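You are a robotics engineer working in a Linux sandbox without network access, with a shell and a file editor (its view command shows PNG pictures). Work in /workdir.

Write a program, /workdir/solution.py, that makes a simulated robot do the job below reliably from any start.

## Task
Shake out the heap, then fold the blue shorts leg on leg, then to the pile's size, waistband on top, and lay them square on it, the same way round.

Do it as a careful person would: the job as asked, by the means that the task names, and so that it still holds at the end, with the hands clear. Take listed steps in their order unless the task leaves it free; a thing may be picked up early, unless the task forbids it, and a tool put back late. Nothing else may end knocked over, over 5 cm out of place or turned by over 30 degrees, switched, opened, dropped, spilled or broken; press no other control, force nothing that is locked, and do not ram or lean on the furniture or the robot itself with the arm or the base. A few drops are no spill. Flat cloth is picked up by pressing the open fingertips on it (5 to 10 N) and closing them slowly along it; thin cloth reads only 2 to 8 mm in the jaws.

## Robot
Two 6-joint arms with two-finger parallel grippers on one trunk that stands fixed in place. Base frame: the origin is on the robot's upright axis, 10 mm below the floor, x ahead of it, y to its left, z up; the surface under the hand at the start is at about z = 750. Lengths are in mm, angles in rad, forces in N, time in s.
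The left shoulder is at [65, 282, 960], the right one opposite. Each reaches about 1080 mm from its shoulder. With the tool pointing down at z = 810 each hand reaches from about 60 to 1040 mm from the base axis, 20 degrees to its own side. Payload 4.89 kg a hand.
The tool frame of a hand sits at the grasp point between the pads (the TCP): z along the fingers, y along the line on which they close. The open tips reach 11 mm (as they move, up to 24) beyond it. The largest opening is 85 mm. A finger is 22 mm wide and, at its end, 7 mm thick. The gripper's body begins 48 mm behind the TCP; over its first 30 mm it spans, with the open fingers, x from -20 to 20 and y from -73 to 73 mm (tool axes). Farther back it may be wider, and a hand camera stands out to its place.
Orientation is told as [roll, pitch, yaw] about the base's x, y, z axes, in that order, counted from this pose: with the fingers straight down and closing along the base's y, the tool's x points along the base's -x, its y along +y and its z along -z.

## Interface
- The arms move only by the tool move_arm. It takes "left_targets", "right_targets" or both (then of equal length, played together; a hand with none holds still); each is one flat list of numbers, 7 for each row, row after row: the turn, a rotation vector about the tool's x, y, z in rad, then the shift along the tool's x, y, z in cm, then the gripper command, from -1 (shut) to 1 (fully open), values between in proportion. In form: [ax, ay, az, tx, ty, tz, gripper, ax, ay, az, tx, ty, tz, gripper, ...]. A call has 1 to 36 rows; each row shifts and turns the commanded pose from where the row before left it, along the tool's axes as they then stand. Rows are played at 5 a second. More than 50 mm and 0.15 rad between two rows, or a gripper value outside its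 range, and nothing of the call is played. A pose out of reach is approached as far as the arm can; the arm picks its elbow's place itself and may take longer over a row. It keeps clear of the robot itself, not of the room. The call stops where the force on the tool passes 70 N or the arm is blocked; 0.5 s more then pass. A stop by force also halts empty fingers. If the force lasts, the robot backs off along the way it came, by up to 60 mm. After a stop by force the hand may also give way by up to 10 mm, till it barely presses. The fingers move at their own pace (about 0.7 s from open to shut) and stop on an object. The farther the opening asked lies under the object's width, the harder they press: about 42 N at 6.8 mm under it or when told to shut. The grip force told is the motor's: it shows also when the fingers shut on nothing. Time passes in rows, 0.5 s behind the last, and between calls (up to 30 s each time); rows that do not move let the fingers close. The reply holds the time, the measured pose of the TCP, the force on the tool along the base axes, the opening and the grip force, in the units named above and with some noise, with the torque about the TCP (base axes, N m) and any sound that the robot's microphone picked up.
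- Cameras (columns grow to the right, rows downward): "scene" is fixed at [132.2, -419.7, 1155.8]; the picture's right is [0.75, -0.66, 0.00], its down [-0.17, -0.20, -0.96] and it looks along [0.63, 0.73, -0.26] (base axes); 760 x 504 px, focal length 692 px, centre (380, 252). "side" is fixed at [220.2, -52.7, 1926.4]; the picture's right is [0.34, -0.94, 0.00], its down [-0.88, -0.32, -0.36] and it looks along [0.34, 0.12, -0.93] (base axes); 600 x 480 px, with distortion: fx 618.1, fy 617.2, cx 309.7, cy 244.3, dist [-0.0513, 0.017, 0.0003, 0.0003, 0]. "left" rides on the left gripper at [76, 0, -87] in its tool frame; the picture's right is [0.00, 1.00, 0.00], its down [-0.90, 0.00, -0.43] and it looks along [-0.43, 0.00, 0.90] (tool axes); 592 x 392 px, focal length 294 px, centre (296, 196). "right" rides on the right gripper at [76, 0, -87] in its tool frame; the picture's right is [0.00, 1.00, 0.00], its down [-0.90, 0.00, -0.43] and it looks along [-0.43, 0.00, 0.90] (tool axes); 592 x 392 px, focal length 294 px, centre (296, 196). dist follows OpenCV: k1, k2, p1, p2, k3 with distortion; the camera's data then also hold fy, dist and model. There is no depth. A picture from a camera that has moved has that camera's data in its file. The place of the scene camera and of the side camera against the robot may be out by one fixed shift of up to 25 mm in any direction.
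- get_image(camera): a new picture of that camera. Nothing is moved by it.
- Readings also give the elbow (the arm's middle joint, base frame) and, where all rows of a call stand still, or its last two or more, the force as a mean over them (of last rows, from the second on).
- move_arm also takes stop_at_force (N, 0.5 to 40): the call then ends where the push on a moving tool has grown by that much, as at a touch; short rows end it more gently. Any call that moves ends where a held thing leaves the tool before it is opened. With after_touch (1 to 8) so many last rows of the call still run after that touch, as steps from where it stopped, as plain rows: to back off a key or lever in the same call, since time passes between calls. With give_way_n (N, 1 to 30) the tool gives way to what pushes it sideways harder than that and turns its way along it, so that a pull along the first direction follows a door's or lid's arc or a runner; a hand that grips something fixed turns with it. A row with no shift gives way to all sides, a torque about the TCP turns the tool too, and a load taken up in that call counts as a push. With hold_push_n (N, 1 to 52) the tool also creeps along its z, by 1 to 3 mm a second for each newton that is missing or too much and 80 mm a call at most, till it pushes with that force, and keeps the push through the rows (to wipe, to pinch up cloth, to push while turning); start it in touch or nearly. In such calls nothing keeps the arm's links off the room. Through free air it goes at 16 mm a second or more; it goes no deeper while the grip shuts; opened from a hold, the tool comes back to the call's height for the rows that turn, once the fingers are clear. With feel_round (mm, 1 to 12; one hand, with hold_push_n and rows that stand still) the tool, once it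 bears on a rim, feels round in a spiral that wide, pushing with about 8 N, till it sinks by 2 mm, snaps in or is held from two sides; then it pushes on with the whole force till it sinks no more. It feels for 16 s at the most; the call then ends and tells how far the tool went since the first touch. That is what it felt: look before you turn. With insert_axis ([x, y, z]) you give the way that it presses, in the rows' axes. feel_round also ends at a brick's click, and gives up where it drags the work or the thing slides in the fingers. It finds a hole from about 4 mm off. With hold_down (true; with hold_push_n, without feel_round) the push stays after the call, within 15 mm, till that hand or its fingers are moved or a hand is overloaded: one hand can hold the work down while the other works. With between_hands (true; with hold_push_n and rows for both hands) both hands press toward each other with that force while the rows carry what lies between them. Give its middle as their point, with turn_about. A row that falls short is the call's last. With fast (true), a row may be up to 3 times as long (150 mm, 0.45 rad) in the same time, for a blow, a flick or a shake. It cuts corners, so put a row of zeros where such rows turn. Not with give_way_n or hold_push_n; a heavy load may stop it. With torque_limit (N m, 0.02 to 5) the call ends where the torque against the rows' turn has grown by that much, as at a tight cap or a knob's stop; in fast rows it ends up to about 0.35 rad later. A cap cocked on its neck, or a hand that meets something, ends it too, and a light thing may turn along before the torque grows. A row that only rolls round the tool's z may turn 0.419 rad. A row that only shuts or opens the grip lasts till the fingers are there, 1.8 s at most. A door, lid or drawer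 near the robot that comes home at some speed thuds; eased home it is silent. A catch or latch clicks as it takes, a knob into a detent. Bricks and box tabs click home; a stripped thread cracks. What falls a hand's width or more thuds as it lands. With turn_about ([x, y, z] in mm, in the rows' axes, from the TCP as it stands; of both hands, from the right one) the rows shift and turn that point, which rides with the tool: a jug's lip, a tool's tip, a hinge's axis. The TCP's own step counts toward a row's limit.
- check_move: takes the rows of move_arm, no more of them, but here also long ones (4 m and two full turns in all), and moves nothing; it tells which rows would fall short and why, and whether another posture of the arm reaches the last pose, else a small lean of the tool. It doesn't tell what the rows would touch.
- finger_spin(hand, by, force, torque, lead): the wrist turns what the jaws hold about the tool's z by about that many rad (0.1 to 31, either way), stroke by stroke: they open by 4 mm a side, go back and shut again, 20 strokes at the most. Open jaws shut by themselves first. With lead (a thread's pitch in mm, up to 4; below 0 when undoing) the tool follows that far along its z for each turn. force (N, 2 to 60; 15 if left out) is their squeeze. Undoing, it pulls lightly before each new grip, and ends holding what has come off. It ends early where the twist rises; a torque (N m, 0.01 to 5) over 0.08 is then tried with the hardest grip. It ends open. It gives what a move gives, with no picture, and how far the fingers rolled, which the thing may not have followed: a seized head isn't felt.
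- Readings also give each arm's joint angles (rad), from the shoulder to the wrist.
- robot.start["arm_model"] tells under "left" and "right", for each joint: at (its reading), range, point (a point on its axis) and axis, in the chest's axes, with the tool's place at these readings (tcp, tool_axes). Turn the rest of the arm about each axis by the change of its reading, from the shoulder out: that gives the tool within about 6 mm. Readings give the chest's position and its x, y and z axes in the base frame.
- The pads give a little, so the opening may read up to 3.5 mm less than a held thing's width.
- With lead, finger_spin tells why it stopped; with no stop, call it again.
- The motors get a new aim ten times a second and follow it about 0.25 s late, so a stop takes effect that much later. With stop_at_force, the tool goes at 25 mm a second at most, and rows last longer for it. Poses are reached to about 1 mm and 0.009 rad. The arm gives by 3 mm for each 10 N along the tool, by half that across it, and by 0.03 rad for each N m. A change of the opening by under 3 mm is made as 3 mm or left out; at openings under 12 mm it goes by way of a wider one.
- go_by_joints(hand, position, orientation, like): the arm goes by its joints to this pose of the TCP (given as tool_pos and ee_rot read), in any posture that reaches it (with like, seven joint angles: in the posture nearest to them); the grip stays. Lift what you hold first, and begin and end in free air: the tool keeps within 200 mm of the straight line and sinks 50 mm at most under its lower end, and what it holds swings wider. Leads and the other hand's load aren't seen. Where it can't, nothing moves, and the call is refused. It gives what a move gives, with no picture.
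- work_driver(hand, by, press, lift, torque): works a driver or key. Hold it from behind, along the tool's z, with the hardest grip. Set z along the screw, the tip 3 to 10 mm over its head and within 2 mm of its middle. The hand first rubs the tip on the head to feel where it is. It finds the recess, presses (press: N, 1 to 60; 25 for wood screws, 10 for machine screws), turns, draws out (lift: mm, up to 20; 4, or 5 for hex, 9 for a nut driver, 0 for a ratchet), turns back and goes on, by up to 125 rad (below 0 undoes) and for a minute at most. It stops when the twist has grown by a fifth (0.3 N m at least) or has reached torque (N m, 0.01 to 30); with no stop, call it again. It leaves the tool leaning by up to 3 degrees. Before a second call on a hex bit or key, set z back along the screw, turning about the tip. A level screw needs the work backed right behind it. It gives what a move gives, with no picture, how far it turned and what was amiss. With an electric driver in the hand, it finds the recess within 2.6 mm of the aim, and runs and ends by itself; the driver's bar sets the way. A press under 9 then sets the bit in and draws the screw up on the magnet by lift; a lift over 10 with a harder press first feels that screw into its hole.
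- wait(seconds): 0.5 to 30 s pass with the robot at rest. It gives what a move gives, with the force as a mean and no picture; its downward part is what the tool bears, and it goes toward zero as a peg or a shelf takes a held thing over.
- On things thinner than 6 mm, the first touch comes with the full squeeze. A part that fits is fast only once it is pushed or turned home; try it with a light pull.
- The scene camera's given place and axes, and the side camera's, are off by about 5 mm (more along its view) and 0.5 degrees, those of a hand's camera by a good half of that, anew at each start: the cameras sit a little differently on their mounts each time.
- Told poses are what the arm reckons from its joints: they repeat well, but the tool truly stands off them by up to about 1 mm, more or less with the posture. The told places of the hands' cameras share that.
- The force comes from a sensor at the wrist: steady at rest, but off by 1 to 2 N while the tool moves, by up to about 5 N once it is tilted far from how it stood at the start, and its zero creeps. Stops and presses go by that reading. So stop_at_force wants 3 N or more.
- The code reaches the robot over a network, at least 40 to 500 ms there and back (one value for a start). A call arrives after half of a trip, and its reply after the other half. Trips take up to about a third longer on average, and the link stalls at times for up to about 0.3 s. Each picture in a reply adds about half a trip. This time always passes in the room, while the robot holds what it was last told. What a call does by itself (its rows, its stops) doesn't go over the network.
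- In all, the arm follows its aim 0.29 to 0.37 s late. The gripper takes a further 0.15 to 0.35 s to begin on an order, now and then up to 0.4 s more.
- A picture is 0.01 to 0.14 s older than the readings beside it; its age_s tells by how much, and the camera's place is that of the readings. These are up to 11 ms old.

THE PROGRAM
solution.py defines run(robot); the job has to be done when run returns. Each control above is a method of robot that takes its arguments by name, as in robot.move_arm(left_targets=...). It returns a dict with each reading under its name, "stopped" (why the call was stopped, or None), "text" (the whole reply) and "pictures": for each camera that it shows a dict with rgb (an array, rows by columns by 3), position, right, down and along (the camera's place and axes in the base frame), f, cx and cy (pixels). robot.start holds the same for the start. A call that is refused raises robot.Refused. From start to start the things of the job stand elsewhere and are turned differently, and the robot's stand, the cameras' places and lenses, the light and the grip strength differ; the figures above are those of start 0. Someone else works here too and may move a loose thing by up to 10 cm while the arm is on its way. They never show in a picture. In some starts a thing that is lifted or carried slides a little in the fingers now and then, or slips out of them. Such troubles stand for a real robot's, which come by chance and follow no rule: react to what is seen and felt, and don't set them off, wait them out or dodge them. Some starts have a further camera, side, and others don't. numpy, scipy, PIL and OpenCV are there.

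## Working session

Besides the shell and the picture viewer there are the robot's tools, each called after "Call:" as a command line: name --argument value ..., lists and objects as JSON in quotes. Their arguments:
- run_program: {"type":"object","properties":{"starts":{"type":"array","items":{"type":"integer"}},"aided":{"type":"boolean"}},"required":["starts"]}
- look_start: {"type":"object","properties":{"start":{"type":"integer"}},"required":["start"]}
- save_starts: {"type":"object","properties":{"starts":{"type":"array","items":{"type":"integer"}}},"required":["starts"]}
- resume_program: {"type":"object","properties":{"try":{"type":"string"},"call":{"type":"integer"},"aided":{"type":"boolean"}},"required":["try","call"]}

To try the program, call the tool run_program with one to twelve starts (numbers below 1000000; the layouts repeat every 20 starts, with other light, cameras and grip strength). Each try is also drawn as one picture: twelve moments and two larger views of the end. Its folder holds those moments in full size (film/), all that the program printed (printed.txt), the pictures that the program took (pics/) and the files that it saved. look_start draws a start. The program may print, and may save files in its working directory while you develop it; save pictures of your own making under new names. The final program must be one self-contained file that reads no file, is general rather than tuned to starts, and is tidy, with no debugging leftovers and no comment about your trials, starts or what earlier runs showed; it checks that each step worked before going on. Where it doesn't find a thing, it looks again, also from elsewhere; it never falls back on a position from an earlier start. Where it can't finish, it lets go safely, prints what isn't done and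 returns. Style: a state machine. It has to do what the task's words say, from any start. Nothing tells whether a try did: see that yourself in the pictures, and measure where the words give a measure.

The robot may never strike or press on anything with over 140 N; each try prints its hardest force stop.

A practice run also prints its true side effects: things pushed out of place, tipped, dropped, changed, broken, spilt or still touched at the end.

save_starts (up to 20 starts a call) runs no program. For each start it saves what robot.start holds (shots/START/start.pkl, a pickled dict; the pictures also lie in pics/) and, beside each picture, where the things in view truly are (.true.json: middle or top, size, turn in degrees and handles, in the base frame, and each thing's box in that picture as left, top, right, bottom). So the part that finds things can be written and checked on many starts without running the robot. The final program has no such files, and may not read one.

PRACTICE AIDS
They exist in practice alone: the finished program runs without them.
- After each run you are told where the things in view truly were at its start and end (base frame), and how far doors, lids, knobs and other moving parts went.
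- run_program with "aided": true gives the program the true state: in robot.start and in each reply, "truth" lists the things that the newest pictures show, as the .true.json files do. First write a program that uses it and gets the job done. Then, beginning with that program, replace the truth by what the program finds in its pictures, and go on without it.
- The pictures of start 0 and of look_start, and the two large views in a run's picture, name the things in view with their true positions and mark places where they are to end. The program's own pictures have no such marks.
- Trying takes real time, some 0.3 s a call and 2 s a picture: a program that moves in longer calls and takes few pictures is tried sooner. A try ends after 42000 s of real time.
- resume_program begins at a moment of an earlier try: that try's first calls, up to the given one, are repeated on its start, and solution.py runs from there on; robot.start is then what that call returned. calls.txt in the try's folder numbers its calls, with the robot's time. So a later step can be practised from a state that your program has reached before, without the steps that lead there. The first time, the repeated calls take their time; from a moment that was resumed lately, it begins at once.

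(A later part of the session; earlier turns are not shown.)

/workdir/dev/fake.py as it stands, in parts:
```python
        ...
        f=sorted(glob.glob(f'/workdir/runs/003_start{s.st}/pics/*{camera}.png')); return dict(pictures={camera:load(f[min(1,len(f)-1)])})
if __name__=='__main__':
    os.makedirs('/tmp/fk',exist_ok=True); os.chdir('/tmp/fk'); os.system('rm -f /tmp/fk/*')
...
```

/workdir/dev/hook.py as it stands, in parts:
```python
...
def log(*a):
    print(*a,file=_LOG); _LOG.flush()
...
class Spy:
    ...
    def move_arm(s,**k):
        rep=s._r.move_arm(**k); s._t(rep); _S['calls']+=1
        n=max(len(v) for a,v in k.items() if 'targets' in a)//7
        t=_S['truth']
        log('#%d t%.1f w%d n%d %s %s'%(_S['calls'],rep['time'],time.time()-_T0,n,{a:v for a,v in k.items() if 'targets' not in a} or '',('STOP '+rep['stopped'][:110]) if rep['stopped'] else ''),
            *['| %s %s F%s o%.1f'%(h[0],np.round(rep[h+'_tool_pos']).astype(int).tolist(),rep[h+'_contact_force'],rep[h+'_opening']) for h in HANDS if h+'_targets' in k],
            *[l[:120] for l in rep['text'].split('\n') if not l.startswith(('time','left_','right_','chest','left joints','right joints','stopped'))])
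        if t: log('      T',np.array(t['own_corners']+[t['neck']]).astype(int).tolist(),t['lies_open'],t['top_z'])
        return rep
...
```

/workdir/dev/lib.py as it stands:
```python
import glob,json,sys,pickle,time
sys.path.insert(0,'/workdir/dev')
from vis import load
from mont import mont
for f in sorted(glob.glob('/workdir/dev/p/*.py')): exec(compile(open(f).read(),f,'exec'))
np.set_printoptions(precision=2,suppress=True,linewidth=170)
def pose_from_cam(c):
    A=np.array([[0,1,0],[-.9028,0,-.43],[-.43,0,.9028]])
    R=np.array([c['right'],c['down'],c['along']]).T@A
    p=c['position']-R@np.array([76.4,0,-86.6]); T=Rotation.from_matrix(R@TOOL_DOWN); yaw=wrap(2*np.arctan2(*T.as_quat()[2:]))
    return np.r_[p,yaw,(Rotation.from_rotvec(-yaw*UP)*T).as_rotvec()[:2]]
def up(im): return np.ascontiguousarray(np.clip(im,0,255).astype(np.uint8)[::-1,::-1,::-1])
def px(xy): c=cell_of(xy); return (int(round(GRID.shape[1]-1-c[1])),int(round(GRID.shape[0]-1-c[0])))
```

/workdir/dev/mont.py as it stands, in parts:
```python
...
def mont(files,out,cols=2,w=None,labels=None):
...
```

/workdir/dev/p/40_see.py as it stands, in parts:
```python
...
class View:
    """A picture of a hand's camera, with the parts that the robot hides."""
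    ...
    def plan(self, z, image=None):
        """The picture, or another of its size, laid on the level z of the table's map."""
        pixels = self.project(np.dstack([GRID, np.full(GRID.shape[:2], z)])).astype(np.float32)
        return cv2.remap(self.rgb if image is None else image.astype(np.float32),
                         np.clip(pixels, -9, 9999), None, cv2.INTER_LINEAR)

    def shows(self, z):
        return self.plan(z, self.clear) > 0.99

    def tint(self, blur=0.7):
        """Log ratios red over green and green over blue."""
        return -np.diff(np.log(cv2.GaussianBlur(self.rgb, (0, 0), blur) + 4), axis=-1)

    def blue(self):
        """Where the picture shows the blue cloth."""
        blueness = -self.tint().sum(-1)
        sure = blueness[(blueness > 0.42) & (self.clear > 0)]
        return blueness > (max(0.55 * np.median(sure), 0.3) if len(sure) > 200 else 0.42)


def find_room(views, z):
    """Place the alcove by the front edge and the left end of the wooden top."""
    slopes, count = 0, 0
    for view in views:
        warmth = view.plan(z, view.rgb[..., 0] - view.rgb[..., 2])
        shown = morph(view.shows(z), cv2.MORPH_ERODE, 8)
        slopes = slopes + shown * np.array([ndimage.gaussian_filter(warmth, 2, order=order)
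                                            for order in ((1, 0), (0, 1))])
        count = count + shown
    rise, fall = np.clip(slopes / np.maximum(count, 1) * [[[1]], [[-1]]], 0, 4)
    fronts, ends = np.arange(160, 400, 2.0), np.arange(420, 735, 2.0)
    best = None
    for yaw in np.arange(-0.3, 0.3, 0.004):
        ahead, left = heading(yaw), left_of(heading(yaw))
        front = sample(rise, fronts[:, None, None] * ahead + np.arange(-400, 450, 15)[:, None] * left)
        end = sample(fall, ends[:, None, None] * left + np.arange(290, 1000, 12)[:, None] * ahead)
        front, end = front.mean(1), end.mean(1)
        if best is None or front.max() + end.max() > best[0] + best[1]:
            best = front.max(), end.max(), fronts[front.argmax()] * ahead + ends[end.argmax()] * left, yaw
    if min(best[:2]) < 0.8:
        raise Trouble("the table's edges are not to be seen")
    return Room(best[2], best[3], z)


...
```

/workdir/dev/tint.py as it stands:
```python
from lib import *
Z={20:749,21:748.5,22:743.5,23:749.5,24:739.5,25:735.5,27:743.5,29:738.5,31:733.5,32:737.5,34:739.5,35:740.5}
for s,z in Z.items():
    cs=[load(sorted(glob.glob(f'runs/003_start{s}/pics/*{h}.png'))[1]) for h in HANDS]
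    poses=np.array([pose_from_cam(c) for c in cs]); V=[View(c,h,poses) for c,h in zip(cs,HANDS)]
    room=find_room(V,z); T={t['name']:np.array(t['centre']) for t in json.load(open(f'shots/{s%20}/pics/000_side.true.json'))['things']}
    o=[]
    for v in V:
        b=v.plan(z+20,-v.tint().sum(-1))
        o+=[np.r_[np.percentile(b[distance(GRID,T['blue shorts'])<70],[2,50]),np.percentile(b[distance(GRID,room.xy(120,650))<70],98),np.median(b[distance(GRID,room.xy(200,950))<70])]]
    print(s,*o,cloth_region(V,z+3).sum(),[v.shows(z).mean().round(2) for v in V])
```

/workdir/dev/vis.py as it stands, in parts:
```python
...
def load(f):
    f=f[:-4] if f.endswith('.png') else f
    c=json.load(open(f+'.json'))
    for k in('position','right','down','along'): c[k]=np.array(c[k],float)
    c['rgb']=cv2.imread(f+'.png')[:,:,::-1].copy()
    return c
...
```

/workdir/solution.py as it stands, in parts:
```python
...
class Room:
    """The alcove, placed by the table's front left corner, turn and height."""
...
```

```bash
cd /workdir && python3 - <<'EOF'
s=open('dev/p/40_see.py').read()
a=s.index('        """Where the picture shows the blue cloth."""'); b=s.index('def find_room')
s=s[:a]+'''        """Where the picture shows the blue cloth, judged against its own bluest parts."""
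        blueness = -self.tint().sum(-1)
        seen = blueness[self.clear > 0]
        cloth = np.median(seen[seen > np.percentile(seen, 99.5) - 0.22])
        return blueness > (cloth - 0.24 if cloth > 0.25 else 0.4)


'''+s[b:]
open('dev/p/40_see.py','w').write(s)
EOF
python3 dev/tint.py | awk '{print $(NF-2)}' | xargs; cat dev/p/*.py dev/hook.py dev/e1.py > solution.py
cat > dev/looks.py <<'EOF'
"""looks.py OUT COLS WIDTH files...: top views of saved looks with truth marks"""
from lib import *
def read_look(f):
    d=pickle.load(open(f,'rb'))
    for v in d['views']: v['rgb']=cv2.imdecode(v['png'],1)
    d['V']=[View(v,h,d['poses']) for v,h in zip(d['views'],d['hands'])]
    d['R']=Room(*d['room']) if d['room'] else None
    return d
def top(d,marks=True,z=None):
    z=z or (d['R'].z if d['R'] else 745)+4; V=d['V']
    V=sorted(V,key=lambda v:-cv2.Laplacian(cv2.GaussianBlur(v.rgb,(0,0),.7),-1).std())
    im=V[0].plan(z)
    if len(V)>1: im=np.where(V[0].shows(z)[...,None],im,V[1].plan(z))
    im=up(255*(np.clip(im,0,255)/255)**.8)
    t=d['truth']
    if t and marks:
        for p,c in zip(t['own_corners']+[t['neck']],[(0,255,0)]*2+[(0,0,255)]*2+[(255,0,255)]): cv2.circle(im,px(p),4,c,1)
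    return im
def crop(im): return im[40:450,160:660]
if __name__=='__main__':
    fs=sys.argv[4:]
    mont([crop(top(read_look(f))) for f in fs],sys.argv[1],int(sys.argv[2]),int(sys.argv[3]),[f.split('start')[1].replace('look','')[:-4] for f in fs])
EOF
```

```text
11642 9606 11823 11902 10301 10418 11912 11189 11558 11342 10047 11829
```

Call:
run_program --starts '[20,21,22,23,24,25,27,28]' --aided true

```text
start 20: the program ran to its end; ended at 72 s after 32 calls; force stops 0; side effects: none; picture: runs/004_start20/film.png
truly, at the start (base frame, mm): blue shorts middle [625.0, 84.0, 780.0], its own corners (two of the hem, then the upper outer ends) [[602.0, 130.0, 751.0], [600.0, 17.0, 751.0], [574.0, 24.0, 778.0], [571.0, 102.0, 751.0]], the middle of its top edge [651.0, 2.0, 799.0], 21% lying open; folded shorts middle [436.0, 412.0, 783.0], turned -79.0 degrees; folded shorts middle [432.0, 403.0, 766.0], turned -81.0 degrees; work board middle [441.0, 411.0, 754.0], turned -80.0 degrees
truly, at the end (base frame, mm): blue shorts middle [721.0, 42.0, 767.0], its own corners (two of the hem, then the upper outer ends) [[438.0, -73.0, 751.0], [972.0, 138.0, 775.0], [790.0, 203.0, 758.0], [586.0, -37.0, 754.0]], the middle of its top edge [705.0, 79.0, 751.0], 36% lying open; letter box door of flat 6 middle [344.0, -521.0, 1141.0], turned to 0.0 degrees (shut 0.0, open 88.0); letter flap of flat 5 middle [614.0, -501.0, 1175.0], turned to -0.0 degrees (shut 0.0, open 80.0); letter box lock of flat 5 middle [515.0, -522.0, 1125.0], turned to 0.0 degrees (shut 0.0, open 90.0)
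truly, parts that move: letter box door of flat 6 turns from 0 (shut) to 88 (open) degrees: 0 at the start, 0 to 0 on the way, 0 at the end; letter flap of flat 5 turns from 0 (shut) to 80 (open) degrees: -0 at the start, -0 to -0 on the way, -0 at the end; letter box lock of flat 5 turns from 0 (shut) to 90 (open) degrees: 0 at the start, 0 to 0 on the way, 0 at the end; letter box door of flat 8 turns from 0 (shut) to 88 (open) degrees: 0 at the start, 0 to 0 on the way, 0 at the end; letter box lock of flat 7 turns from 0 (shut) to 90 (open) degrees: 0 at the start, 0 to 0 on the way, 0 at the end; letter flap of flat 8 turns from 0 (shut) to 80 (open) degrees: -0 at the start, -0 to -0 on the way, -0 at the end; letter box door of flat 7 turns from 0 (shut) to 88 (open) degrees: 0 at the start, 0 to 0 on the way, 0 at the end; letter flap of flat 7 turns from 0 (shut) to 80 (open) degrees: -0 at the start, -0 to -0 on the way, -0 at the end
double(H,tip_pinch(a,var),tip_pinch(b,var),end=430)
    ~~~~~~^^^^^^^^^^^^^^^^^^^^^^^^^^^^^^^^^^^^^^^^^^^^^
  File "solution.py", line 613, in double
    e,s,P=ways[0]; log('DOUBLE',e,s.tolist())
          ~~~~^^^
IndexError: list index out of range

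start 21: the program ran to its end; ended at 72 s after 32 calls; force stops 0; side effects: none; picture: runs/004_start21/film.png
truly, at the start (base frame, mm): blue shorts middle [655.0, -136.0, 782.0], its own corners (two of the hem, then the upper outer ends) [[607.0, -121.0, 750.0], [605.0, -239.0, 750.0], [712.0, -259.0, 753.0], [748.0, -113.0, 752.0]], the middle of its top edge [670.0, -213.0, 750.0], 18% lying open; folded shorts middle [528.0, 194.0, 782.0], turned -95.0 degrees; folded shorts middle [519.0, 183.0, 765.0], turned -97.0 degrees; work board middle [533.0, 191.0, 753.0], turned -96.0 degrees
truly, at the end (base frame, mm): blue shorts middle [722.0, -224.0, 764.0], its own corners (two of the hem, then the upper outer ends) [[444.0, -295.0, 767.0], [982.0, -70.0, 755.0], [667.0, -190.0, 783.0], [583.0, -375.0, 787.0]], the middle of its top edge [663.0, -363.0, 781.0], 38% lying open
truly, parts that move: letter box door of flat 7 turns from 0 (shut) to 88 (open) degrees: 0 at the start, 0 to 0 on the way, 0 at the end
double(H,tip_pinch(a,var),tip_pinch(b,var),end=430)
    ~~~~~~^^^^^^^^^^^^^^^^^^^^^^^^^^^^^^^^^^^^^^^^^^^^^
  File "solution.py", line 613, in double
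    e,s,P=ways[0]; log('DOUBLE',e,s.tolist())
          ~~~~^^^
IndexError: list index out of range

start 22: the program ran to its end; ended at 143 s after 60 calls; force stops 0; side effects: none; picture: runs/004_start22/film.png
truly, at the start (base frame, mm): blue shorts middle [653.0, 76.0, 774.0], its own corners (two of the hem, then the upper outer ends) [[677.0, 29.0, 745.0], [677.0, 142.0, 745.0], [703.0, 136.0, 772.0], [707.0, 58.0, 745.0]], the middle of its top edge [626.0, 157.0, 793.0], 21% lying open; letter flap of flat 7 middle [624.0, -500.0, 1044.0], turned to -0.0 degrees (shut 0.0, open 80.0); letter box door of flat 7 middle [624.0, -499.0, 1010.0], turned to 0.0 degrees (shut 0.0, open 88.0); letter box door of flat 5 middle [624.0, -499.0, 1135.0], turned to 0.0 degrees (shut 0.0, open 88.0); folded shorts middle [396.0, 392.0, 777.0], turned -83.0 degrees; letter flap of flat 5 middle [624.0, -500.0, 1169.0], turned to -0.0 degrees (shut 0.0, open 80.0); folded shorts middle [390.0, 378.0, 760.0], turned -86.0 degrees; work board middle [401.0, 390.0, 748.0], turned -85.0 degrees; letter box lock of flat 5 middle [526.0, -522.0, 1118.0], turned to 0.0 degrees (shut 0.0, open 90.0); letter box lock of flat 7 middle [526.0, -522.0, 993.0], turned to 0.0 degrees (shut 0.0, open 90.0)
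truly, at the end (base frame, mm): blue shorts middle [649.0, -19.0, 754.0], its own corners (two of the hem, then the upper outer ends) [[461.0, -212.0, 746.0], [445.0, 120.0, 747.0], [737.0, 33.0, 783.0], [855.0, -185.0, 782.0]], the middle of its top edge [718.0, -133.0, 781.0], 67% lying open; letter box door of flat 6 middle [355.0, -524.0, 1135.0], turned to 0.0 degrees (shut 0.0, open 88.0); letter flap of flat 5 middle [624.0, -500.0, 1169.0], turned to -0.0 degrees (shut 0.0, open 80.0); letter box lock of flat 5 middle [526.0, -522.0, 1118.0], turned to 0.0 degrees (shut 0.0, open 90.0)
truly, parts that move: letter flap of flat 7 turns from 0 (shut) to 80 (open) degrees: -0 at the start, -0 to -0 on the way, -0 at the end; letter box door of flat 7 turns from 0 (shut) to 88 (open) degrees: 0 at the start, 0 to 0 on the way, 0 at the end; letter box door of flat 5 turns from 0 (shut) to 88 (open) degrees: 0 at the start, 0 to 0 on the way, 0 at the end; letter flap of flat 5 turns from 0 (shut) to 80 (open) degrees: -0 at the start, -0 to -0 on the way, -0 at the end; letter box lock of flat 5 turns from 0 (shut) to 90 (open) degrees: 0 at the start, 0 to 0 on the way, 0 at the end; letter box lock of flat 7 turns from 0 (shut) to 90 (open) degrees: 0 at the start, 0 to 0 on the way, 0 at the end; letter box door of flat 6 turns from 0 (shut) to 88 (open) degrees: 0 at the start, 0 to 0 on the way, 0 at the end; letter box door of flat 8 turns from 0 (shut) to 88 (open) degrees: 0 at the start, 0 to 0 on the way, 0 at the end

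start 23: the program ran to its end; ended at 144 s after 60 calls; force stops 0; side effects: none; picture: runs/004_start23/film.png
truly, at the start (base frame, mm): blue shorts middle [655.0, -40.0, 780.0], its own corners (two of the hem, then the upper outer ends) [[671.0, -90.0, 751.0], [689.0, 22.0, 751.0], [714.0, 11.0, 779.0], [705.0, -67.0, 751.0]], the middle of its top edge [642.0, 45.0, 799.0], 21% lying open; letter box door of flat 7 middle [528.0, -601.0, 1016.0], turned to 0.0 degrees (shut 0.0, open 88.0); letter flap of flat 7 middle [528.0, -602.0, 1050.0], turned to -0.0 degrees (shut 0.0, open 80.0); folded shorts middle [508.0, 337.0, 783.0], turned -78.0 degrees; folded shorts middle [502.0, 334.0, 766.0], turned -81.0 degrees; letter box door of flat 5 middle [528.0, -601.0, 1141.0], turned to 0.0 degrees (shut 0.0, open 88.0); work board middle [514.0, 335.0, 754.0], turned -79.0 degrees; letter box lock of flat 7 middle [427.0, -607.0, 1000.0], turned to 0.0 degrees (shut 0.0, open 90.0); letter flap of flat 5 middle [528.0, -602.0, 1175.0], turned to -0.0 degrees (shut 0.0, open 80.0); letter box lock of flat 5 middle [427.0, -607.0, 1125.0], turned to 0.0 degrees (shut 0.0, open 90.0)
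truly, at the end (base frame, mm): blue shorts middle [652.0, -161.0, 758.0], its own corners (two of the hem, then the upper outer ends) [[369.0, -333.0, 751.0], [513.0, 125.0, 755.0], [796.0, -14.0, 786.0], [815.0, -359.0, 760.0]], the middle of its top edge [793.0, -187.0, 801.0], 75% lying open
truly, parts that move: letter box door of flat 7 turns from 0 (shut) to 88 (open) degrees: 0 at the start, 0 to 0 on the way, 0 at the end; letter flap of flat 7 turns from 0 (shut) to 80 (open) degrees: -0 at the start, -0 to -0 on the way, -0 at the end; letter box door of flat 5 turns from 0 (shut) to 88 (open) degrees: 0 at the start, 0 to 0 on the way, 0 at the end; letter box lock of flat 7 turns from 0 (shut) to 90 (open) degrees: 0 at the start, 0 to 0 on the way, 0 at the end; letter flap of flat 5 turns from 0 (shut) to 80 (open) degrees: -0 at the start, -0 to -0 on the way, -0 at the end; letter box lock of flat 5 turns from 0 (shut) to 90 (open) degrees: 0 at the start, 0 to 0 on the way, 0 at the end; letter box door of flat 8 turns from 0 (shut) to 88 (open) degrees: 0 at the start, 0 to 0 on the way, 0 at the end; letter flap of flat 8 turns from 0 (shut) to 80 (open) degrees: -0 at the start, -0 to -0 on the way, -0 at the end

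start 24: the program ran to its end; ended at 132 s after 60 calls; force stops 0; side effects: none; picture: runs/004_start24/film.png
truly, at the start (base frame, mm): blue shorts middle [630.0, -33.0, 773.0], its own corners (two of the hem, then the upper outer ends) [[678.0, -48.0, 741.0], [682.0, 70.0, 741.0], [575.0, 91.0, 744.0], [537.0, -55.0, 743.0]], the middle of its top edge [616.0, 44.0, 741.0], 18% lying open; letter flap of flat 7 middle [519.0, -583.0, 1040.0], turned to -0.0 degrees (shut 0.0, open 80.0); letter box door of flat 7 middle [519.0, -582.0, 1006.0], turned to 0.0 degrees (shut 0.0, open 88.0); letter box door of flat 5 middle [519.0, -582.0, 1131.0], turned to 0.0 degrees (shut 0.0, open 88.0); letter flap of flat 5 middle [519.0, -583.0, 1165.0], turned to -0.0 degrees (shut 0.0, open 80.0); letter box lock of flat 5 middle [418.0, -587.0, 1115.0], turned to 0.0 degrees (shut 0.0, open 90.0); letter box lock of flat 7 middle [418.0, -587.0, 990.0], turned to 0.0 degrees (shut 0.0, open 90.0); folded shorts middle [475.0, 376.0, 773.0], turned -98.0 degrees; folded shorts middle [465.0, 368.0, 756.0], turned -101.0 degrees; work board middle [480.0, 373.0, 744.0], turned -99.0 degrees
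truly, at the end (base frame, mm): blue shorts middle [679.0, -110.0, 750.0], its own corners (two of the hem, then the upper outer ends) [[389.0, -250.0, 741.0], [566.0, 165.0, 750.0], [779.0, 11.0, 767.0], [789.0, -329.0, 771.0]], the middle of its top edge [747.0, -154.0, 764.0], 68% lying open
truly, parts that move: letter flap of flat 7 turns from 0 (shut) to 80 (open) degrees: -0 at the start, -0 to -0 on the way, -0 at the end; letter box door of flat 7 turns from 0 (shut) to 88 (open) degrees: 0 at the start, 0 to 0 on the way, 0 at the end; letter box door of flat 5 turns from 0 (shut) to 88 (open) degrees: 0 at the start, 0 to 0 on the way, 0 at the end; letter flap of flat 5 turns from 0 (shut) to 80 (open) degrees: -0 at the start, -0 to -0 on the way, -0 at the end; letter box lock of flat 5 turns from 0 (shut) to 90 (open) degrees: 0 at the start, 0 to 0 on the way, 0 at the end; letter box lock of flat 7 turns from 0 (shut) to 90 (open) degrees: 0 at the start, 0 to 0 on the way, 0 at the end; letter box door of flat 8 turns from 0 (shut) to 88 (open) degrees: 0 at the start, 0 to 0 on the way, 0 at the end; letter flap of flat 8 turns from 0 (shut) to 80 (open) degrees: -0 at the start, -0 to -0 on the way, -0 at the end

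start 25: the program ran to its end; ended at 123 s after 54 calls; force stops 0; side effects: none; picture: runs/004_start25/film.png
truly, at the start (base frame, mm): blue shorts middle [637.0, 47.0, 769.0], its own corners (two of the hem, then the upper outer ends) [[686.0, 39.0, 737.0], [673.0, 156.0, 737.0], [564.0, 162.0, 740.0], [547.0, 12.0, 739.0]], the middle of its top edge [612.0, 121.0, 737.0], 18% lying open; folded shorts middle [439.0, 421.0, 769.0], turned -86.0 degrees; folded shorts middle [433.0, 407.0, 752.0], turned -88.0 degrees; work board middle [445.0, 419.0, 740.0], turned -87.0 degrees; work board middle [864.0, 225.0, 1360.0], turned -87.0 degrees
truly, at the end (base frame, mm): blue shorts middle [697.0, -120.0, 749.0], its own corners (two of the hem, then the upper outer ends) [[718.0, -240.0, 737.0], [448.0, -151.0, 737.0], [823.0, -246.0, 772.0], [830.0, 78.0, 761.0]], the middle of its top edge [839.0, -99.0, 768.0], 49% lying open; letter box door of flat 6 middle [334.0, -528.0, 1127.0], turned to 0.0 degrees (shut 0.0, open 88.0); letter flap of flat 5 middle [604.0, -513.0, 1161.0], turned to -0.0 degrees (shut 0.0, open 80.0); work board middle [864.0, 225.0, 1360.0], turned -87.0 degrees
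truly, parts that move: letter box door of flat 6 turns from 0 (shut) to 88 (open) degrees: 0 at the start, 0 to 0 on the way, 0 at the end; letter flap of flat 5 turns from 0 (shut) to 80 (open) degrees: -0 at the start, -0 to -0 on the way, -0 at the end; letter box door of flat 8 turns from 0 (shut) to 88 (open) degrees: 0 at the start, 0 to 0 on the way, 0 at the end; letter box lock of flat 7 turns from 0 (shut) to 90 (open) degrees: 0 at the start, 0 to 0 on the way, 0 at the end; letter flap of flat 8 turns from 0 (shut) to 80 (open) degrees: -0 at the start, -0 to -0 on the way, -0 at the end; letter box door of flat 7 turns from 0 (shut) to 88 (open) degrees: 0 at the start, 0 to 0 on the way, 0 at the end; letter flap of flat 7 turns from 0 (shut) to 80 (open) degrees: -0 at the start, -0 to -0 on the way, -0 at the end; letter box door of flat 5 turns from 0 (shut) to 88 (open) degrees: 0 at the start, 0 to 0 on the way, 0 at the end

start 27: the program ran to its end; ended at 73 s after 32 calls; force stops 0; side effects: none; picture: runs/004_start27/film.png
truly, at the start (base frame, mm): blue shorts middle [644.0, -89.0, 775.0], its own corners (two of the hem, then the upper outer ends) [[629.0, -39.0, 745.0], [608.0, -150.0, 745.0], [583.0, -139.0, 773.0], [594.0, -62.0, 745.0]], the middle of its top edge [654.0, -175.0, 793.0], 21% lying open; letter box door of flat 7 middle [529.0, -662.0, 1010.0], turned to 0.0 degrees (shut 0.0, open 88.0); letter flap of flat 7 middle [529.0, -663.0, 1044.0], turned to -0.0 degrees (shut 0.0, open 80.0); letter box door of flat 5 middle [529.0, -662.0, 1135.0], turned to 0.0 degrees (shut 0.0, open 88.0); letter flap of flat 5 middle [529.0, -663.0, 1169.0], turned to -0.0 degrees (shut 0.0, open 80.0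); folded shorts middle [545.0, 272.0, 777.0], turned -104.0 degrees; letter box lock of flat 7 middle [428.0, -666.0, 994.0], turned to 0.0 degrees (shut 0.0, open 90.0); letter box lock of flat 5 middle [428.0, -666.0, 1119.0], turned to 0.0 degrees (shut 0.0, open 90.0); folded shorts middle [539.0, 269.0, 760.0], turned -107.0 degrees; work board middle [550.0, 268.0, 748.0], turned -106.0 degrees; letter box door of flat 8 middle [260.0, -634.0, 1010.0], turned to 0.0 degrees (shut 0.0, open 88.0); letter flap of flat 8 middle [261.0, -635.0, 1044.0], turned to -0.0 degrees (shut 0.0, open 80.0); guest towel middle [805.0, -634.0, 767.0], its own corners [[764.0, -631.0, 747.0], [881.0, -720.0, 747.0], [923.0, -599.0, 747.0], [650.0, -605.0, 746.0]], 26% lying open
truly, at the end (base frame, mm): blue shorts middle [742.0, -141.0, 757.0], its own corners (two of the hem, then the upper outer ends) [[449.0, -153.0, 771.0], [970.0, -48.0, 769.0], [823.0, -294.0, 749.0], [634.0, -279.0, 747.0]], the middle of its top edge [662.0, -207.0, 790.0], 45% lying open
truly, parts that move: letter box door of flat 7 turns from 0 (shut) to 88 (open) degrees: 0 at the start, 0 to 0 on the way, 0 at the end; letter flap of flat 7 turns from 0 (shut) to 80 (open) degrees: -0 at the start, -0 to -0 on the way, -0 at the end; letter box door of flat 5 turns from 0 (shut) to 88 (open) degrees: 0 at the start, 0 to 0 on the way, 0 at the end; letter flap of flat 5 turns from 0 (shut) to 80 (open) degrees: -0 at the start, -0 to -0 on the way, -0 at the end; letter box lock of flat 7 turns from 0 (shut) to 90 (open) degrees: 0 at the start, 0 to 0 on the way, 0 at the end; letter box lock of flat 5 turns from 0 (shut) to 90 (open) degrees: 0 at the start, 0 to 0 on the way, 0 at the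 end; letter box door of flat 8 turns from 0 (shut) to 88 (open) degrees: 0 at the start, 0 to 0 on the way, 0 at the end; letter flap of flat 8 turns from 0 (shut) to 80 (open) degrees: -0 at the start, -0 to -0 on the way, -0 at the end
double(H,tip_pinch(a,var),tip_pinch(b,var),end=430)
    ~~~~~~^^^^^^^^^^^^^^^^^^^^^^^^^^^^^^^^^^^^^^^^^^^^^
  File "solution.py", line 613, in double
    e,s,P=ways[0]; log('DOUBLE',e,s.tolist())
          ~~~~^^^
IndexError: list index out of range

start 28: the program ran to its end; ended at 143 s after 60 calls; force stops 0; side effects: none; picture: runs/004_start28/film.png
truly, at the start (base frame, mm): blue shorts middle [647.0, 21.0, 772.0], its own corners (two of the hem, then the upper outer ends) [[598.0, 28.0, 740.0], [614.0, -88.0, 740.0], [723.0, -91.0, 744.0], [736.0, 58.0, 742.0]], the middle of its top edge [674.0, -52.0, 741.0], 18% lying open; folded shorts middle [454.0, 342.0, 772.0], turned -93.0 degrees; folded shorts middle [448.0, 338.0, 756.0], turned -95.0 degrees; work board middle [459.0, 339.0, 744.0], turned -94.0 degrees; work board middle [868.0, 166.0, 1364.0], turned -85.0 degrees
truly, at the end (base frame, mm): blue shorts middle [639.0, -140.0, 745.0], its own corners (two of the hem, then the upper outer ends) [[429.0, 104.0, 741.0], [434.0, -457.0, 741.0], [858.0, -291.0, 767.0], [836.0, 53.0, 757.0]], the middle of its top edge [875.0, -105.0, 746.0], 90% lying open; work board middle [868.0, 166.0, 1364.0], turned -85.0 degrees
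truly, parts that move: letter box door of flat 8 turns from 0 (shut) to 88 (open) degrees: 0 at the start, 0 to 0 on the way, 0 at the end; letter box lock of flat 7 turns from 0 (shut) to 90 (open) degrees: 0 at the start, 0 to 0 on the way, 0 at the end; letter flap of flat 8 turns from 0 (shut) to 80 (open) degrees: -0 at the start, -0 to -0 on the way, -0 at the end; letter box door of flat 7 turns from 0 (shut) to 88 (open) degrees: 0 at the start, 0 to 0 on the way, 0 at the end; letter flap of flat 7 turns from 0 (shut) to 80 (open) degrees: -0 at the start, -0 to -0 on the way, -0 at the end; letter box door of flat 5 turns from 0 (shut) to 88 (open) degrees: 0 at the start, 0 to 0 on the way, 0 at the end; letter flap of flat 5 turns from 0 (shut) to 80 (open) degrees: -0 at the start, -0 to -0 on the way, -0 at the end
```

```bash
cd /workdir; ls; ls dev dev/p; ls runs; ls runs/004_start28
```

```text
dev
pics
runs
shots
solution.py
start0
v
dev:
base0.py
e1.py
fake.py
hook.py
kin_test.py
lib.py
looks.py
mont.py
p
room0.py
room1.py
t1.py
t2.py
tint.py
vis.py

dev/p:
10_head.py
20_room.py
30_arms.py
40_see.py
50_hands.py
002_start0
003_start20
003_start21
003_start22
003_start23
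003_start24
003_start25
003_start27
003_start29
003_start31
003_start32
003_start34
003_start35
004_start20
004_start21
004_start22
004_start23
004_start24
004_start25
004_start27
004_start28
calls.txt
film
film.png
log.txt
look01.pkl
look02.pkl
look03.pkl
look04.pkl
look05.pkl
look06.pkl
pics
printed.txt
solution.py
```

```bash
cd /workdir; cat dev/p/10_head.py dev/p/20_room.py dev/p/30_arms.py
```

```text
"""Shake out a heap of blue shorts, fold them like the pile and lay them on it.

Lengths are in mm, angles in rad, forces in N.  Places are in the robot's base
frame, except (u, v): the depth from the table's front edge and the distance
from its left end.  A hand's pose is [x, y, z, yaw, side lean, forward lean].
"""
import itertools

import cv2
import numpy as np
from scipy import ndimage, optimize
from scipy.spatial.transform import Rotation

HANDS = ("left", "right")
SIDE = {"left": 1.0, "right": -1.0}
OTHER = {"left": "right", "right": "left"}
UP = np.array([0.0, 0.0, 1.0])


class Trouble(Exception):
    """A step did not go as it should."""


def unit(v):
    return v / np.maximum(np.linalg.norm(v, axis=-1, keepdims=True), 1e-9)


def heading(angle):
    return np.array([np.cos(angle), np.sin(angle)])


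def bearing(v):
    return np.arctan2(v[..., 1], v[..., 0])


def left_of(v):
    return np.stack([-v[..., 1], v[..., 0]], -1)


def wrap(angle):
    return (angle + np.pi) % (2 * np.pi) - np.pi


def distance(a, b):
    return np.linalg.norm(np.asarray(a)[..., :2] - np.asarray(b)[..., :2], axis=-1)


# ------------------------------------------------------------ room and arms

class Room:
    """The alcove, placed by the table's front left corner, turn and height."""

    DEPTH = 800
    # Fixed furniture as (lowest, highest) corners in (u, v, height over the table).
    SHELF = ((440, -500, 580), (1500, 2000, 2000))
    LETTER_BOXES = ((-110, 1155, 190), (475, 2000, 2000))

    def __init__(self, corner, yaw, z):
        self.corner, self.yaw, self.z = np.asarray(corner, float), yaw, z
        self.axes = np.array([heading(yaw), -left_of(heading(yaw))])

    def uv(self, xy):
        return (np.asarray(xy)[..., :2] - self.corner) @ self.axes.T

    def xy(self, u, v):
        return self.corner + np.stack([u, v], -1) @ self.axes

    def clearance(self, points):
        """How far points are from the walls, the shelf and the letter boxes."""
        p = np.concatenate([self.uv(points), points[..., 2:] - self.z], -1)
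        gaps = [p[..., 1], self.DEPTH - p[..., 0]]
        for low, high in (self.SHELF, self.LETTER_BOXES):
            out = np.maximum(low - p, p - high)
            gaps.append(np.linalg.norm(np.maximum(out, 0), axis=-1) + np.minimum(out.max(-1), 0))
        return np.min(gaps, 0)


TOOL_DOWN = np.diag([-1.0, 1.0, -1.0])
# Balls round the hand as (x, y, z, radius) in the tool's frame.
HAND_BALLS = np.array([
    [0, 0, -255, 45], [0, 0, -205, 42], [0, 0, -160, 42], [0, 0, -115, 42], [76, 0, -92, 27],
    [-45, 0, -100, 24], [0, 36, -60, 30], [0, -36, -60, 30], [0, 20, -8, 24], [0, -20, -8, 24]], float)
# Balls along the upper arm, elbow, forearm and the two first wrist links: how many, how big.
LINK_BALLS = ((6, 56), (2, 60), (7, 44), (3, 44), (2, 44))
RADII = np.concatenate([np.full(n, r) for n, r in LINK_BALLS] + [HAND_BALLS[:, 3]])
UPPER_ARM, FOREARM, WRIST_OFFSET, WRIST_LINK, HAND_LENGTH = 425.0, 392.0, 134.0, 100.0, 242.0


def tool_axes(poses):
    """The tool's axes, as columns, at any array of poses."""
    flat = poses.reshape(-1, 6)
    lean = Rotation.from_rotvec(np.c_[flat[:, 4:], np.zeros(len(flat))])
    turn = Rotation.from_rotvec(flat[:, 3:4] * UP)
    return ((turn * lean).as_matrix() @ TOOL_DOWN).reshape(poses.shape[:-1] + (3, 3))


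def arm_base(hand):
    return np.array([60.0, 420.0 * SIDE[hand], 960.0])


def arm_shape(hand, poses):
    """The centres of the arm's balls, elbow up, and how far the poses overtax its joints."""
    axes, base = tool_axes(poses), arm_base(hand)
    along = axes[..., 2]
    wrist3 = poses[..., :3] - HAND_LENGTH * along
    radius = distance(wrist3, base)
    swing = bearing(wrist3 - base) + SIDE[hand] * np.arcsin(WRIST_OFFSET / np.maximum(radius, 140))
    out = np.stack([np.cos(swing), np.sin(swing), 0 * swing], -1)
    inward = SIDE[hand] * np.cross(out, UP)
    wrist2 = wrist3 - WRIST_LINK * SIDE[hand] * unit(np.cross(inward, along))
    wrist1 = wrist2 - WRIST_OFFSET * inward
    ahead, above = ((wrist1 - base) * out).sum(-1), wrist1[..., 2] - base[2]
    span = np.hypot(ahead, above)
    bend = (UPPER_ARM ** 2 + span ** 2 - FOREARM ** 2) / (2 * UPPER_ARM * span)
    rise = (np.arctan2(above, ahead) + np.arccos(np.clip(bend, -1, 1)))[..., None]
    elbow = base + UPPER_ARM * (np.cos(rise) * out + np.sin(rise) * UP)
    chain = [base + 138 * inward, elbow + 142 * inward, elbow + 12 * inward,
             wrist1 - 10 * inward, wrist2, wrist3]
    balls = [a + (b - a) * i / n
             for a, b, (n, _) in zip(chain, chain[1:], LINK_BALLS) for i in range(n)]
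    in_hand = poses[..., None, :3] + HAND_BALLS[:, :3] @ np.swapaxes(axes, -1, -2)
    strain = np.stack([span - 780, 185 - span, 225 - radius,
                       300 * (np.abs((inward * along).sum(-1)) - 0.85),
                       150 * (np.abs(poses[..., 3] - swing) - 2.7)], -1)
    return np.concatenate([np.stack(balls, -2), in_hand], -2), strain


def ball_gaps(a, b, radii_a, radii_b):
    square = (a * a).sum(-1)[..., None] + (b * b).sum(-1)[..., None, :] - 2 * a @ np.swapaxes(b, -1, -2)
    return (np.sqrt(np.maximum(square, 0)) - radii_b).min(-1) - radii_a


def crowding(room, poses):
    """By how much pairs of poses (..., 2, 6) cut into each safety margin."""
    balls, parts = [], []
    for i, hand in enumerate(HANDS):
        own, strain = arm_shape(hand, poses[..., i, :])
        balls.append(own)
        parts += [strain, 28 + RADII - room.clearance(own),
                  room.z + 45 + RADII[:-4] - own[..., :-4, 2],
                  30 - ball_gaps(own[..., -7:, :], own[..., :13, :], RADII[-7:], RADII[:13])]
    parts.append(36 - ball_gaps(*balls, RADII, RADII))
    return np.maximum(np.concatenate(parts, -1), 0)


TOLERATED = 13
PER_UNIT = np.array([1, 1, 1, 200, 200, 200.0])
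MAX_BEND = np.array([400, 400, 400, 1.0, 1.35, 1.35])


def ease(room, poses, free):
    """Bend a path (rows, 2, 6) in its free entries till the arms have room.

    Returns the path and the deepest cut into a margin that is left.
    """
    free = np.broadcast_to(free, poses.shape)
    worst = crowding(room, poses).max()
    if worst < 2 or not free.any():
        return poses, worst
    entries = np.argwhere(free.any(0))
    nudges = np.zeros((len(entries) + 1, 1, 2, 6))
    nudges[np.arange(len(entries)) + 1, 0, entries[:, 0], entries[:, 1]] = 0.05

    def bend_of(x):
        bend = np.zeros(poses.shape)
        bend[free] = x
        return bend

    def cost(x):
        bend = bend_of(x)
        cuts = (crowding(room, poses + (bend + nudges) / PER_UNIT) ** 2).sum(-1)
        steps = np.diff(bend, axis=0)
        slope = 0.01 * bend
        slope[1:] += 0.3 * steps
        slope[:-1] -= 0.3 * steps
        slope[:, entries[:, 0], entries[:, 1]] += (cuts[1:] - cuts[0]).T / 0.05
        return cuts[0].sum() + 0.005 * (bend ** 2).sum() + 0.15 * (steps ** 2).sum(), slope[free]

    high = np.broadcast_to(MAX_BEND * PER_UNIT, poses.shape)
    low = -high
    low[..., 2] = np.minimum(room.z + 130 - poses[..., 2], 0)
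    found = optimize.minimize(cost, np.zeros(free.sum()), jac=True, method="L-BFGS-B",
                              bounds=np.c_[low[free], high[free]],
                              options={"maxiter": 40, "ftol": 1e-3})
    poses = poses + bend_of(found.x) / PER_UNIT
    return poses, crowding(room, poses).max()


OPEN = 85.0
LEANS = np.array([0, 0, 0, 0, 1, 1], bool)


def tip_reach(opening):
    """How far the fingertips stand beyond the grasp point."""
    return 24.0 - 13.0 * (opening / OPEN) ** 2.3


def glide(keys, step, turn=0.12):
    """Rows through key poses, easing in at the start and out at the end."""
    keys = np.asarray(keys, float)
    change = np.diff(keys, axis=0)
    rows = np.maximum(np.linalg.norm(change[..., :3], axis=-1) / step,
                      np.linalg.norm(change[..., 3:], axis=-1) / turn).max(-1)
    at = np.r_[0, np.cumsum(rows + 1e-6)]
    pace = np.r_[0.5, np.ones(max(int(np.ceil(at[-1])) - 1, 0)), 0.5]
    wanted = np.cumsum(pace) * at[-1] / pace.sum()
    columns = [np.interp(wanted, at, c) for c in keys.reshape(len(keys), -1).T]
    return np.array(columns).T.reshape(-1, 2, 6)


class Arms:
    """Moves both arms along absolute paths and keeps their latest readings."""

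    def __init__(self, robot):
        self.robot, self.reading, self.room = robot, robot.start, None
        self.pose = np.array([self.measured(hand) for hand in HANDS])
        self.grip = np.array([0.0 if self.reading[hand + "_finger_force"] > 5
                              else min(self.opening(i), OPEN) for i, hand in enumerate(HANDS)])

    def measured(self, hand):
        place = np.array(self.reading[hand + "_tool_pos"], float)
        turn = Rotation.from_euler("xyz", self.reading[hand + "_ee_rot"])
        swing = -SIDE[hand] * self.reading[hand + "_joint angles"][0]
        yaw = swing + wrap(2 * np.arctan2(*turn.as_quat()[2:]) - swing)
        return np.r_[place, yaw, (Rotation.from_rotvec(-yaw * UP) * turn).as_rotvec()[:2]]

    def opening(self, i):
        return self.reading[HANDS[i] + "_opening"]

    def force(self, i):
        return np.array(self.reading[HANDS[i] + "_contact_force"], float)

    def play(self, path, grips=None, hands=None, **options):
        """Run rows of poses and openings; returns why the robot stopped, if it did."""
        grips = np.broadcast_to(self.grip if grips is None else grips, (len(path), 2))
        if hands is None:
            hands = [i for i in (0, 1) if np.abs(path[:, i] - self.pose[i]).max() > 1e-3
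                     or np.abs(grips[:, i] - self.grip[i]).max() > 0.5] or [0, 1]
        for first in range(0, len(path), 36):
            poses = np.concatenate([self.pose[None], path[first:first + 36]])
            openings, targets = grips[first:first + 36], {}
            for i in hands:
                turns = Rotation.from_matrix(tool_axes(poses[:, i]))
                back = turns[:-1].inv()
                rows = np.c_[(back * turns[1:]).as_rotvec(),
                             back.apply(np.diff(poses[:, i, :3], axis=0)) / 10,
                             2 * openings[:, i] / OPEN - 1]
                targets[HANDS[i] + "_targets"] = rows.ravel().tolist()
                if (np.linalg.norm(rows[:, :6].reshape(-1, 2, 3), axis=-1) > (0.148, 4.95)).any():
                    options["fast"] = True
            self.reading = self.robot.move_arm(**targets, **options)
            stopped = self.reading["stopped"]
            self.pose, self.grip = poses[-1].copy(), openings[-1].astype(float)
            for i in hands:
                there = self.measured(HANDS[i])
                off = np.abs((there - self.pose[i]) * PER_UNIT).max()
                if stopped or "hold_push_n" in options or off > 3 + np.linalg.norm(self.force(i)):
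                    self.pose[i] = there - np.r_[0.25 * self.force(i), 0, 0, 0]
            if stopped:
                return stopped
        return None

    def route(self, goal):
        """A path for empty hands to a pair of poses, bent round what is in the way."""
        best = None
        for lift in ((0, 0), (0, 150), (150, 0)):
            middle = (self.pose + goal) / 2
            middle[:, 2] += lift
            path = np.concatenate([self.pose[None], glide([self.pose, middle, goal], 65, 0.2)])
            free = np.ones(path.shape, bool)
            free[[0, -1]] = False
            path, _ = ease(self.room, path, free)
            path = glide(path, 75, 0.24)
            worst = crowding(self.room, glide(path, 25, 0.08)).max()
            if best is None or worst < best[1]:
                best = path, worst
            if worst < TOLERATED:
                break
        return best

    def travel(self, goal, grips=None):
        path, worst = self.route(goal)
        if worst > TOLERATED + 8:
            raise Trouble("there is no clear way for the arms")
        stopped = self.play(path, grips)
        if stopped:
            raise Trouble(stopped)

    def still(self, rows):
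        return np.repeat(self.pose[None], rows, 0)
```

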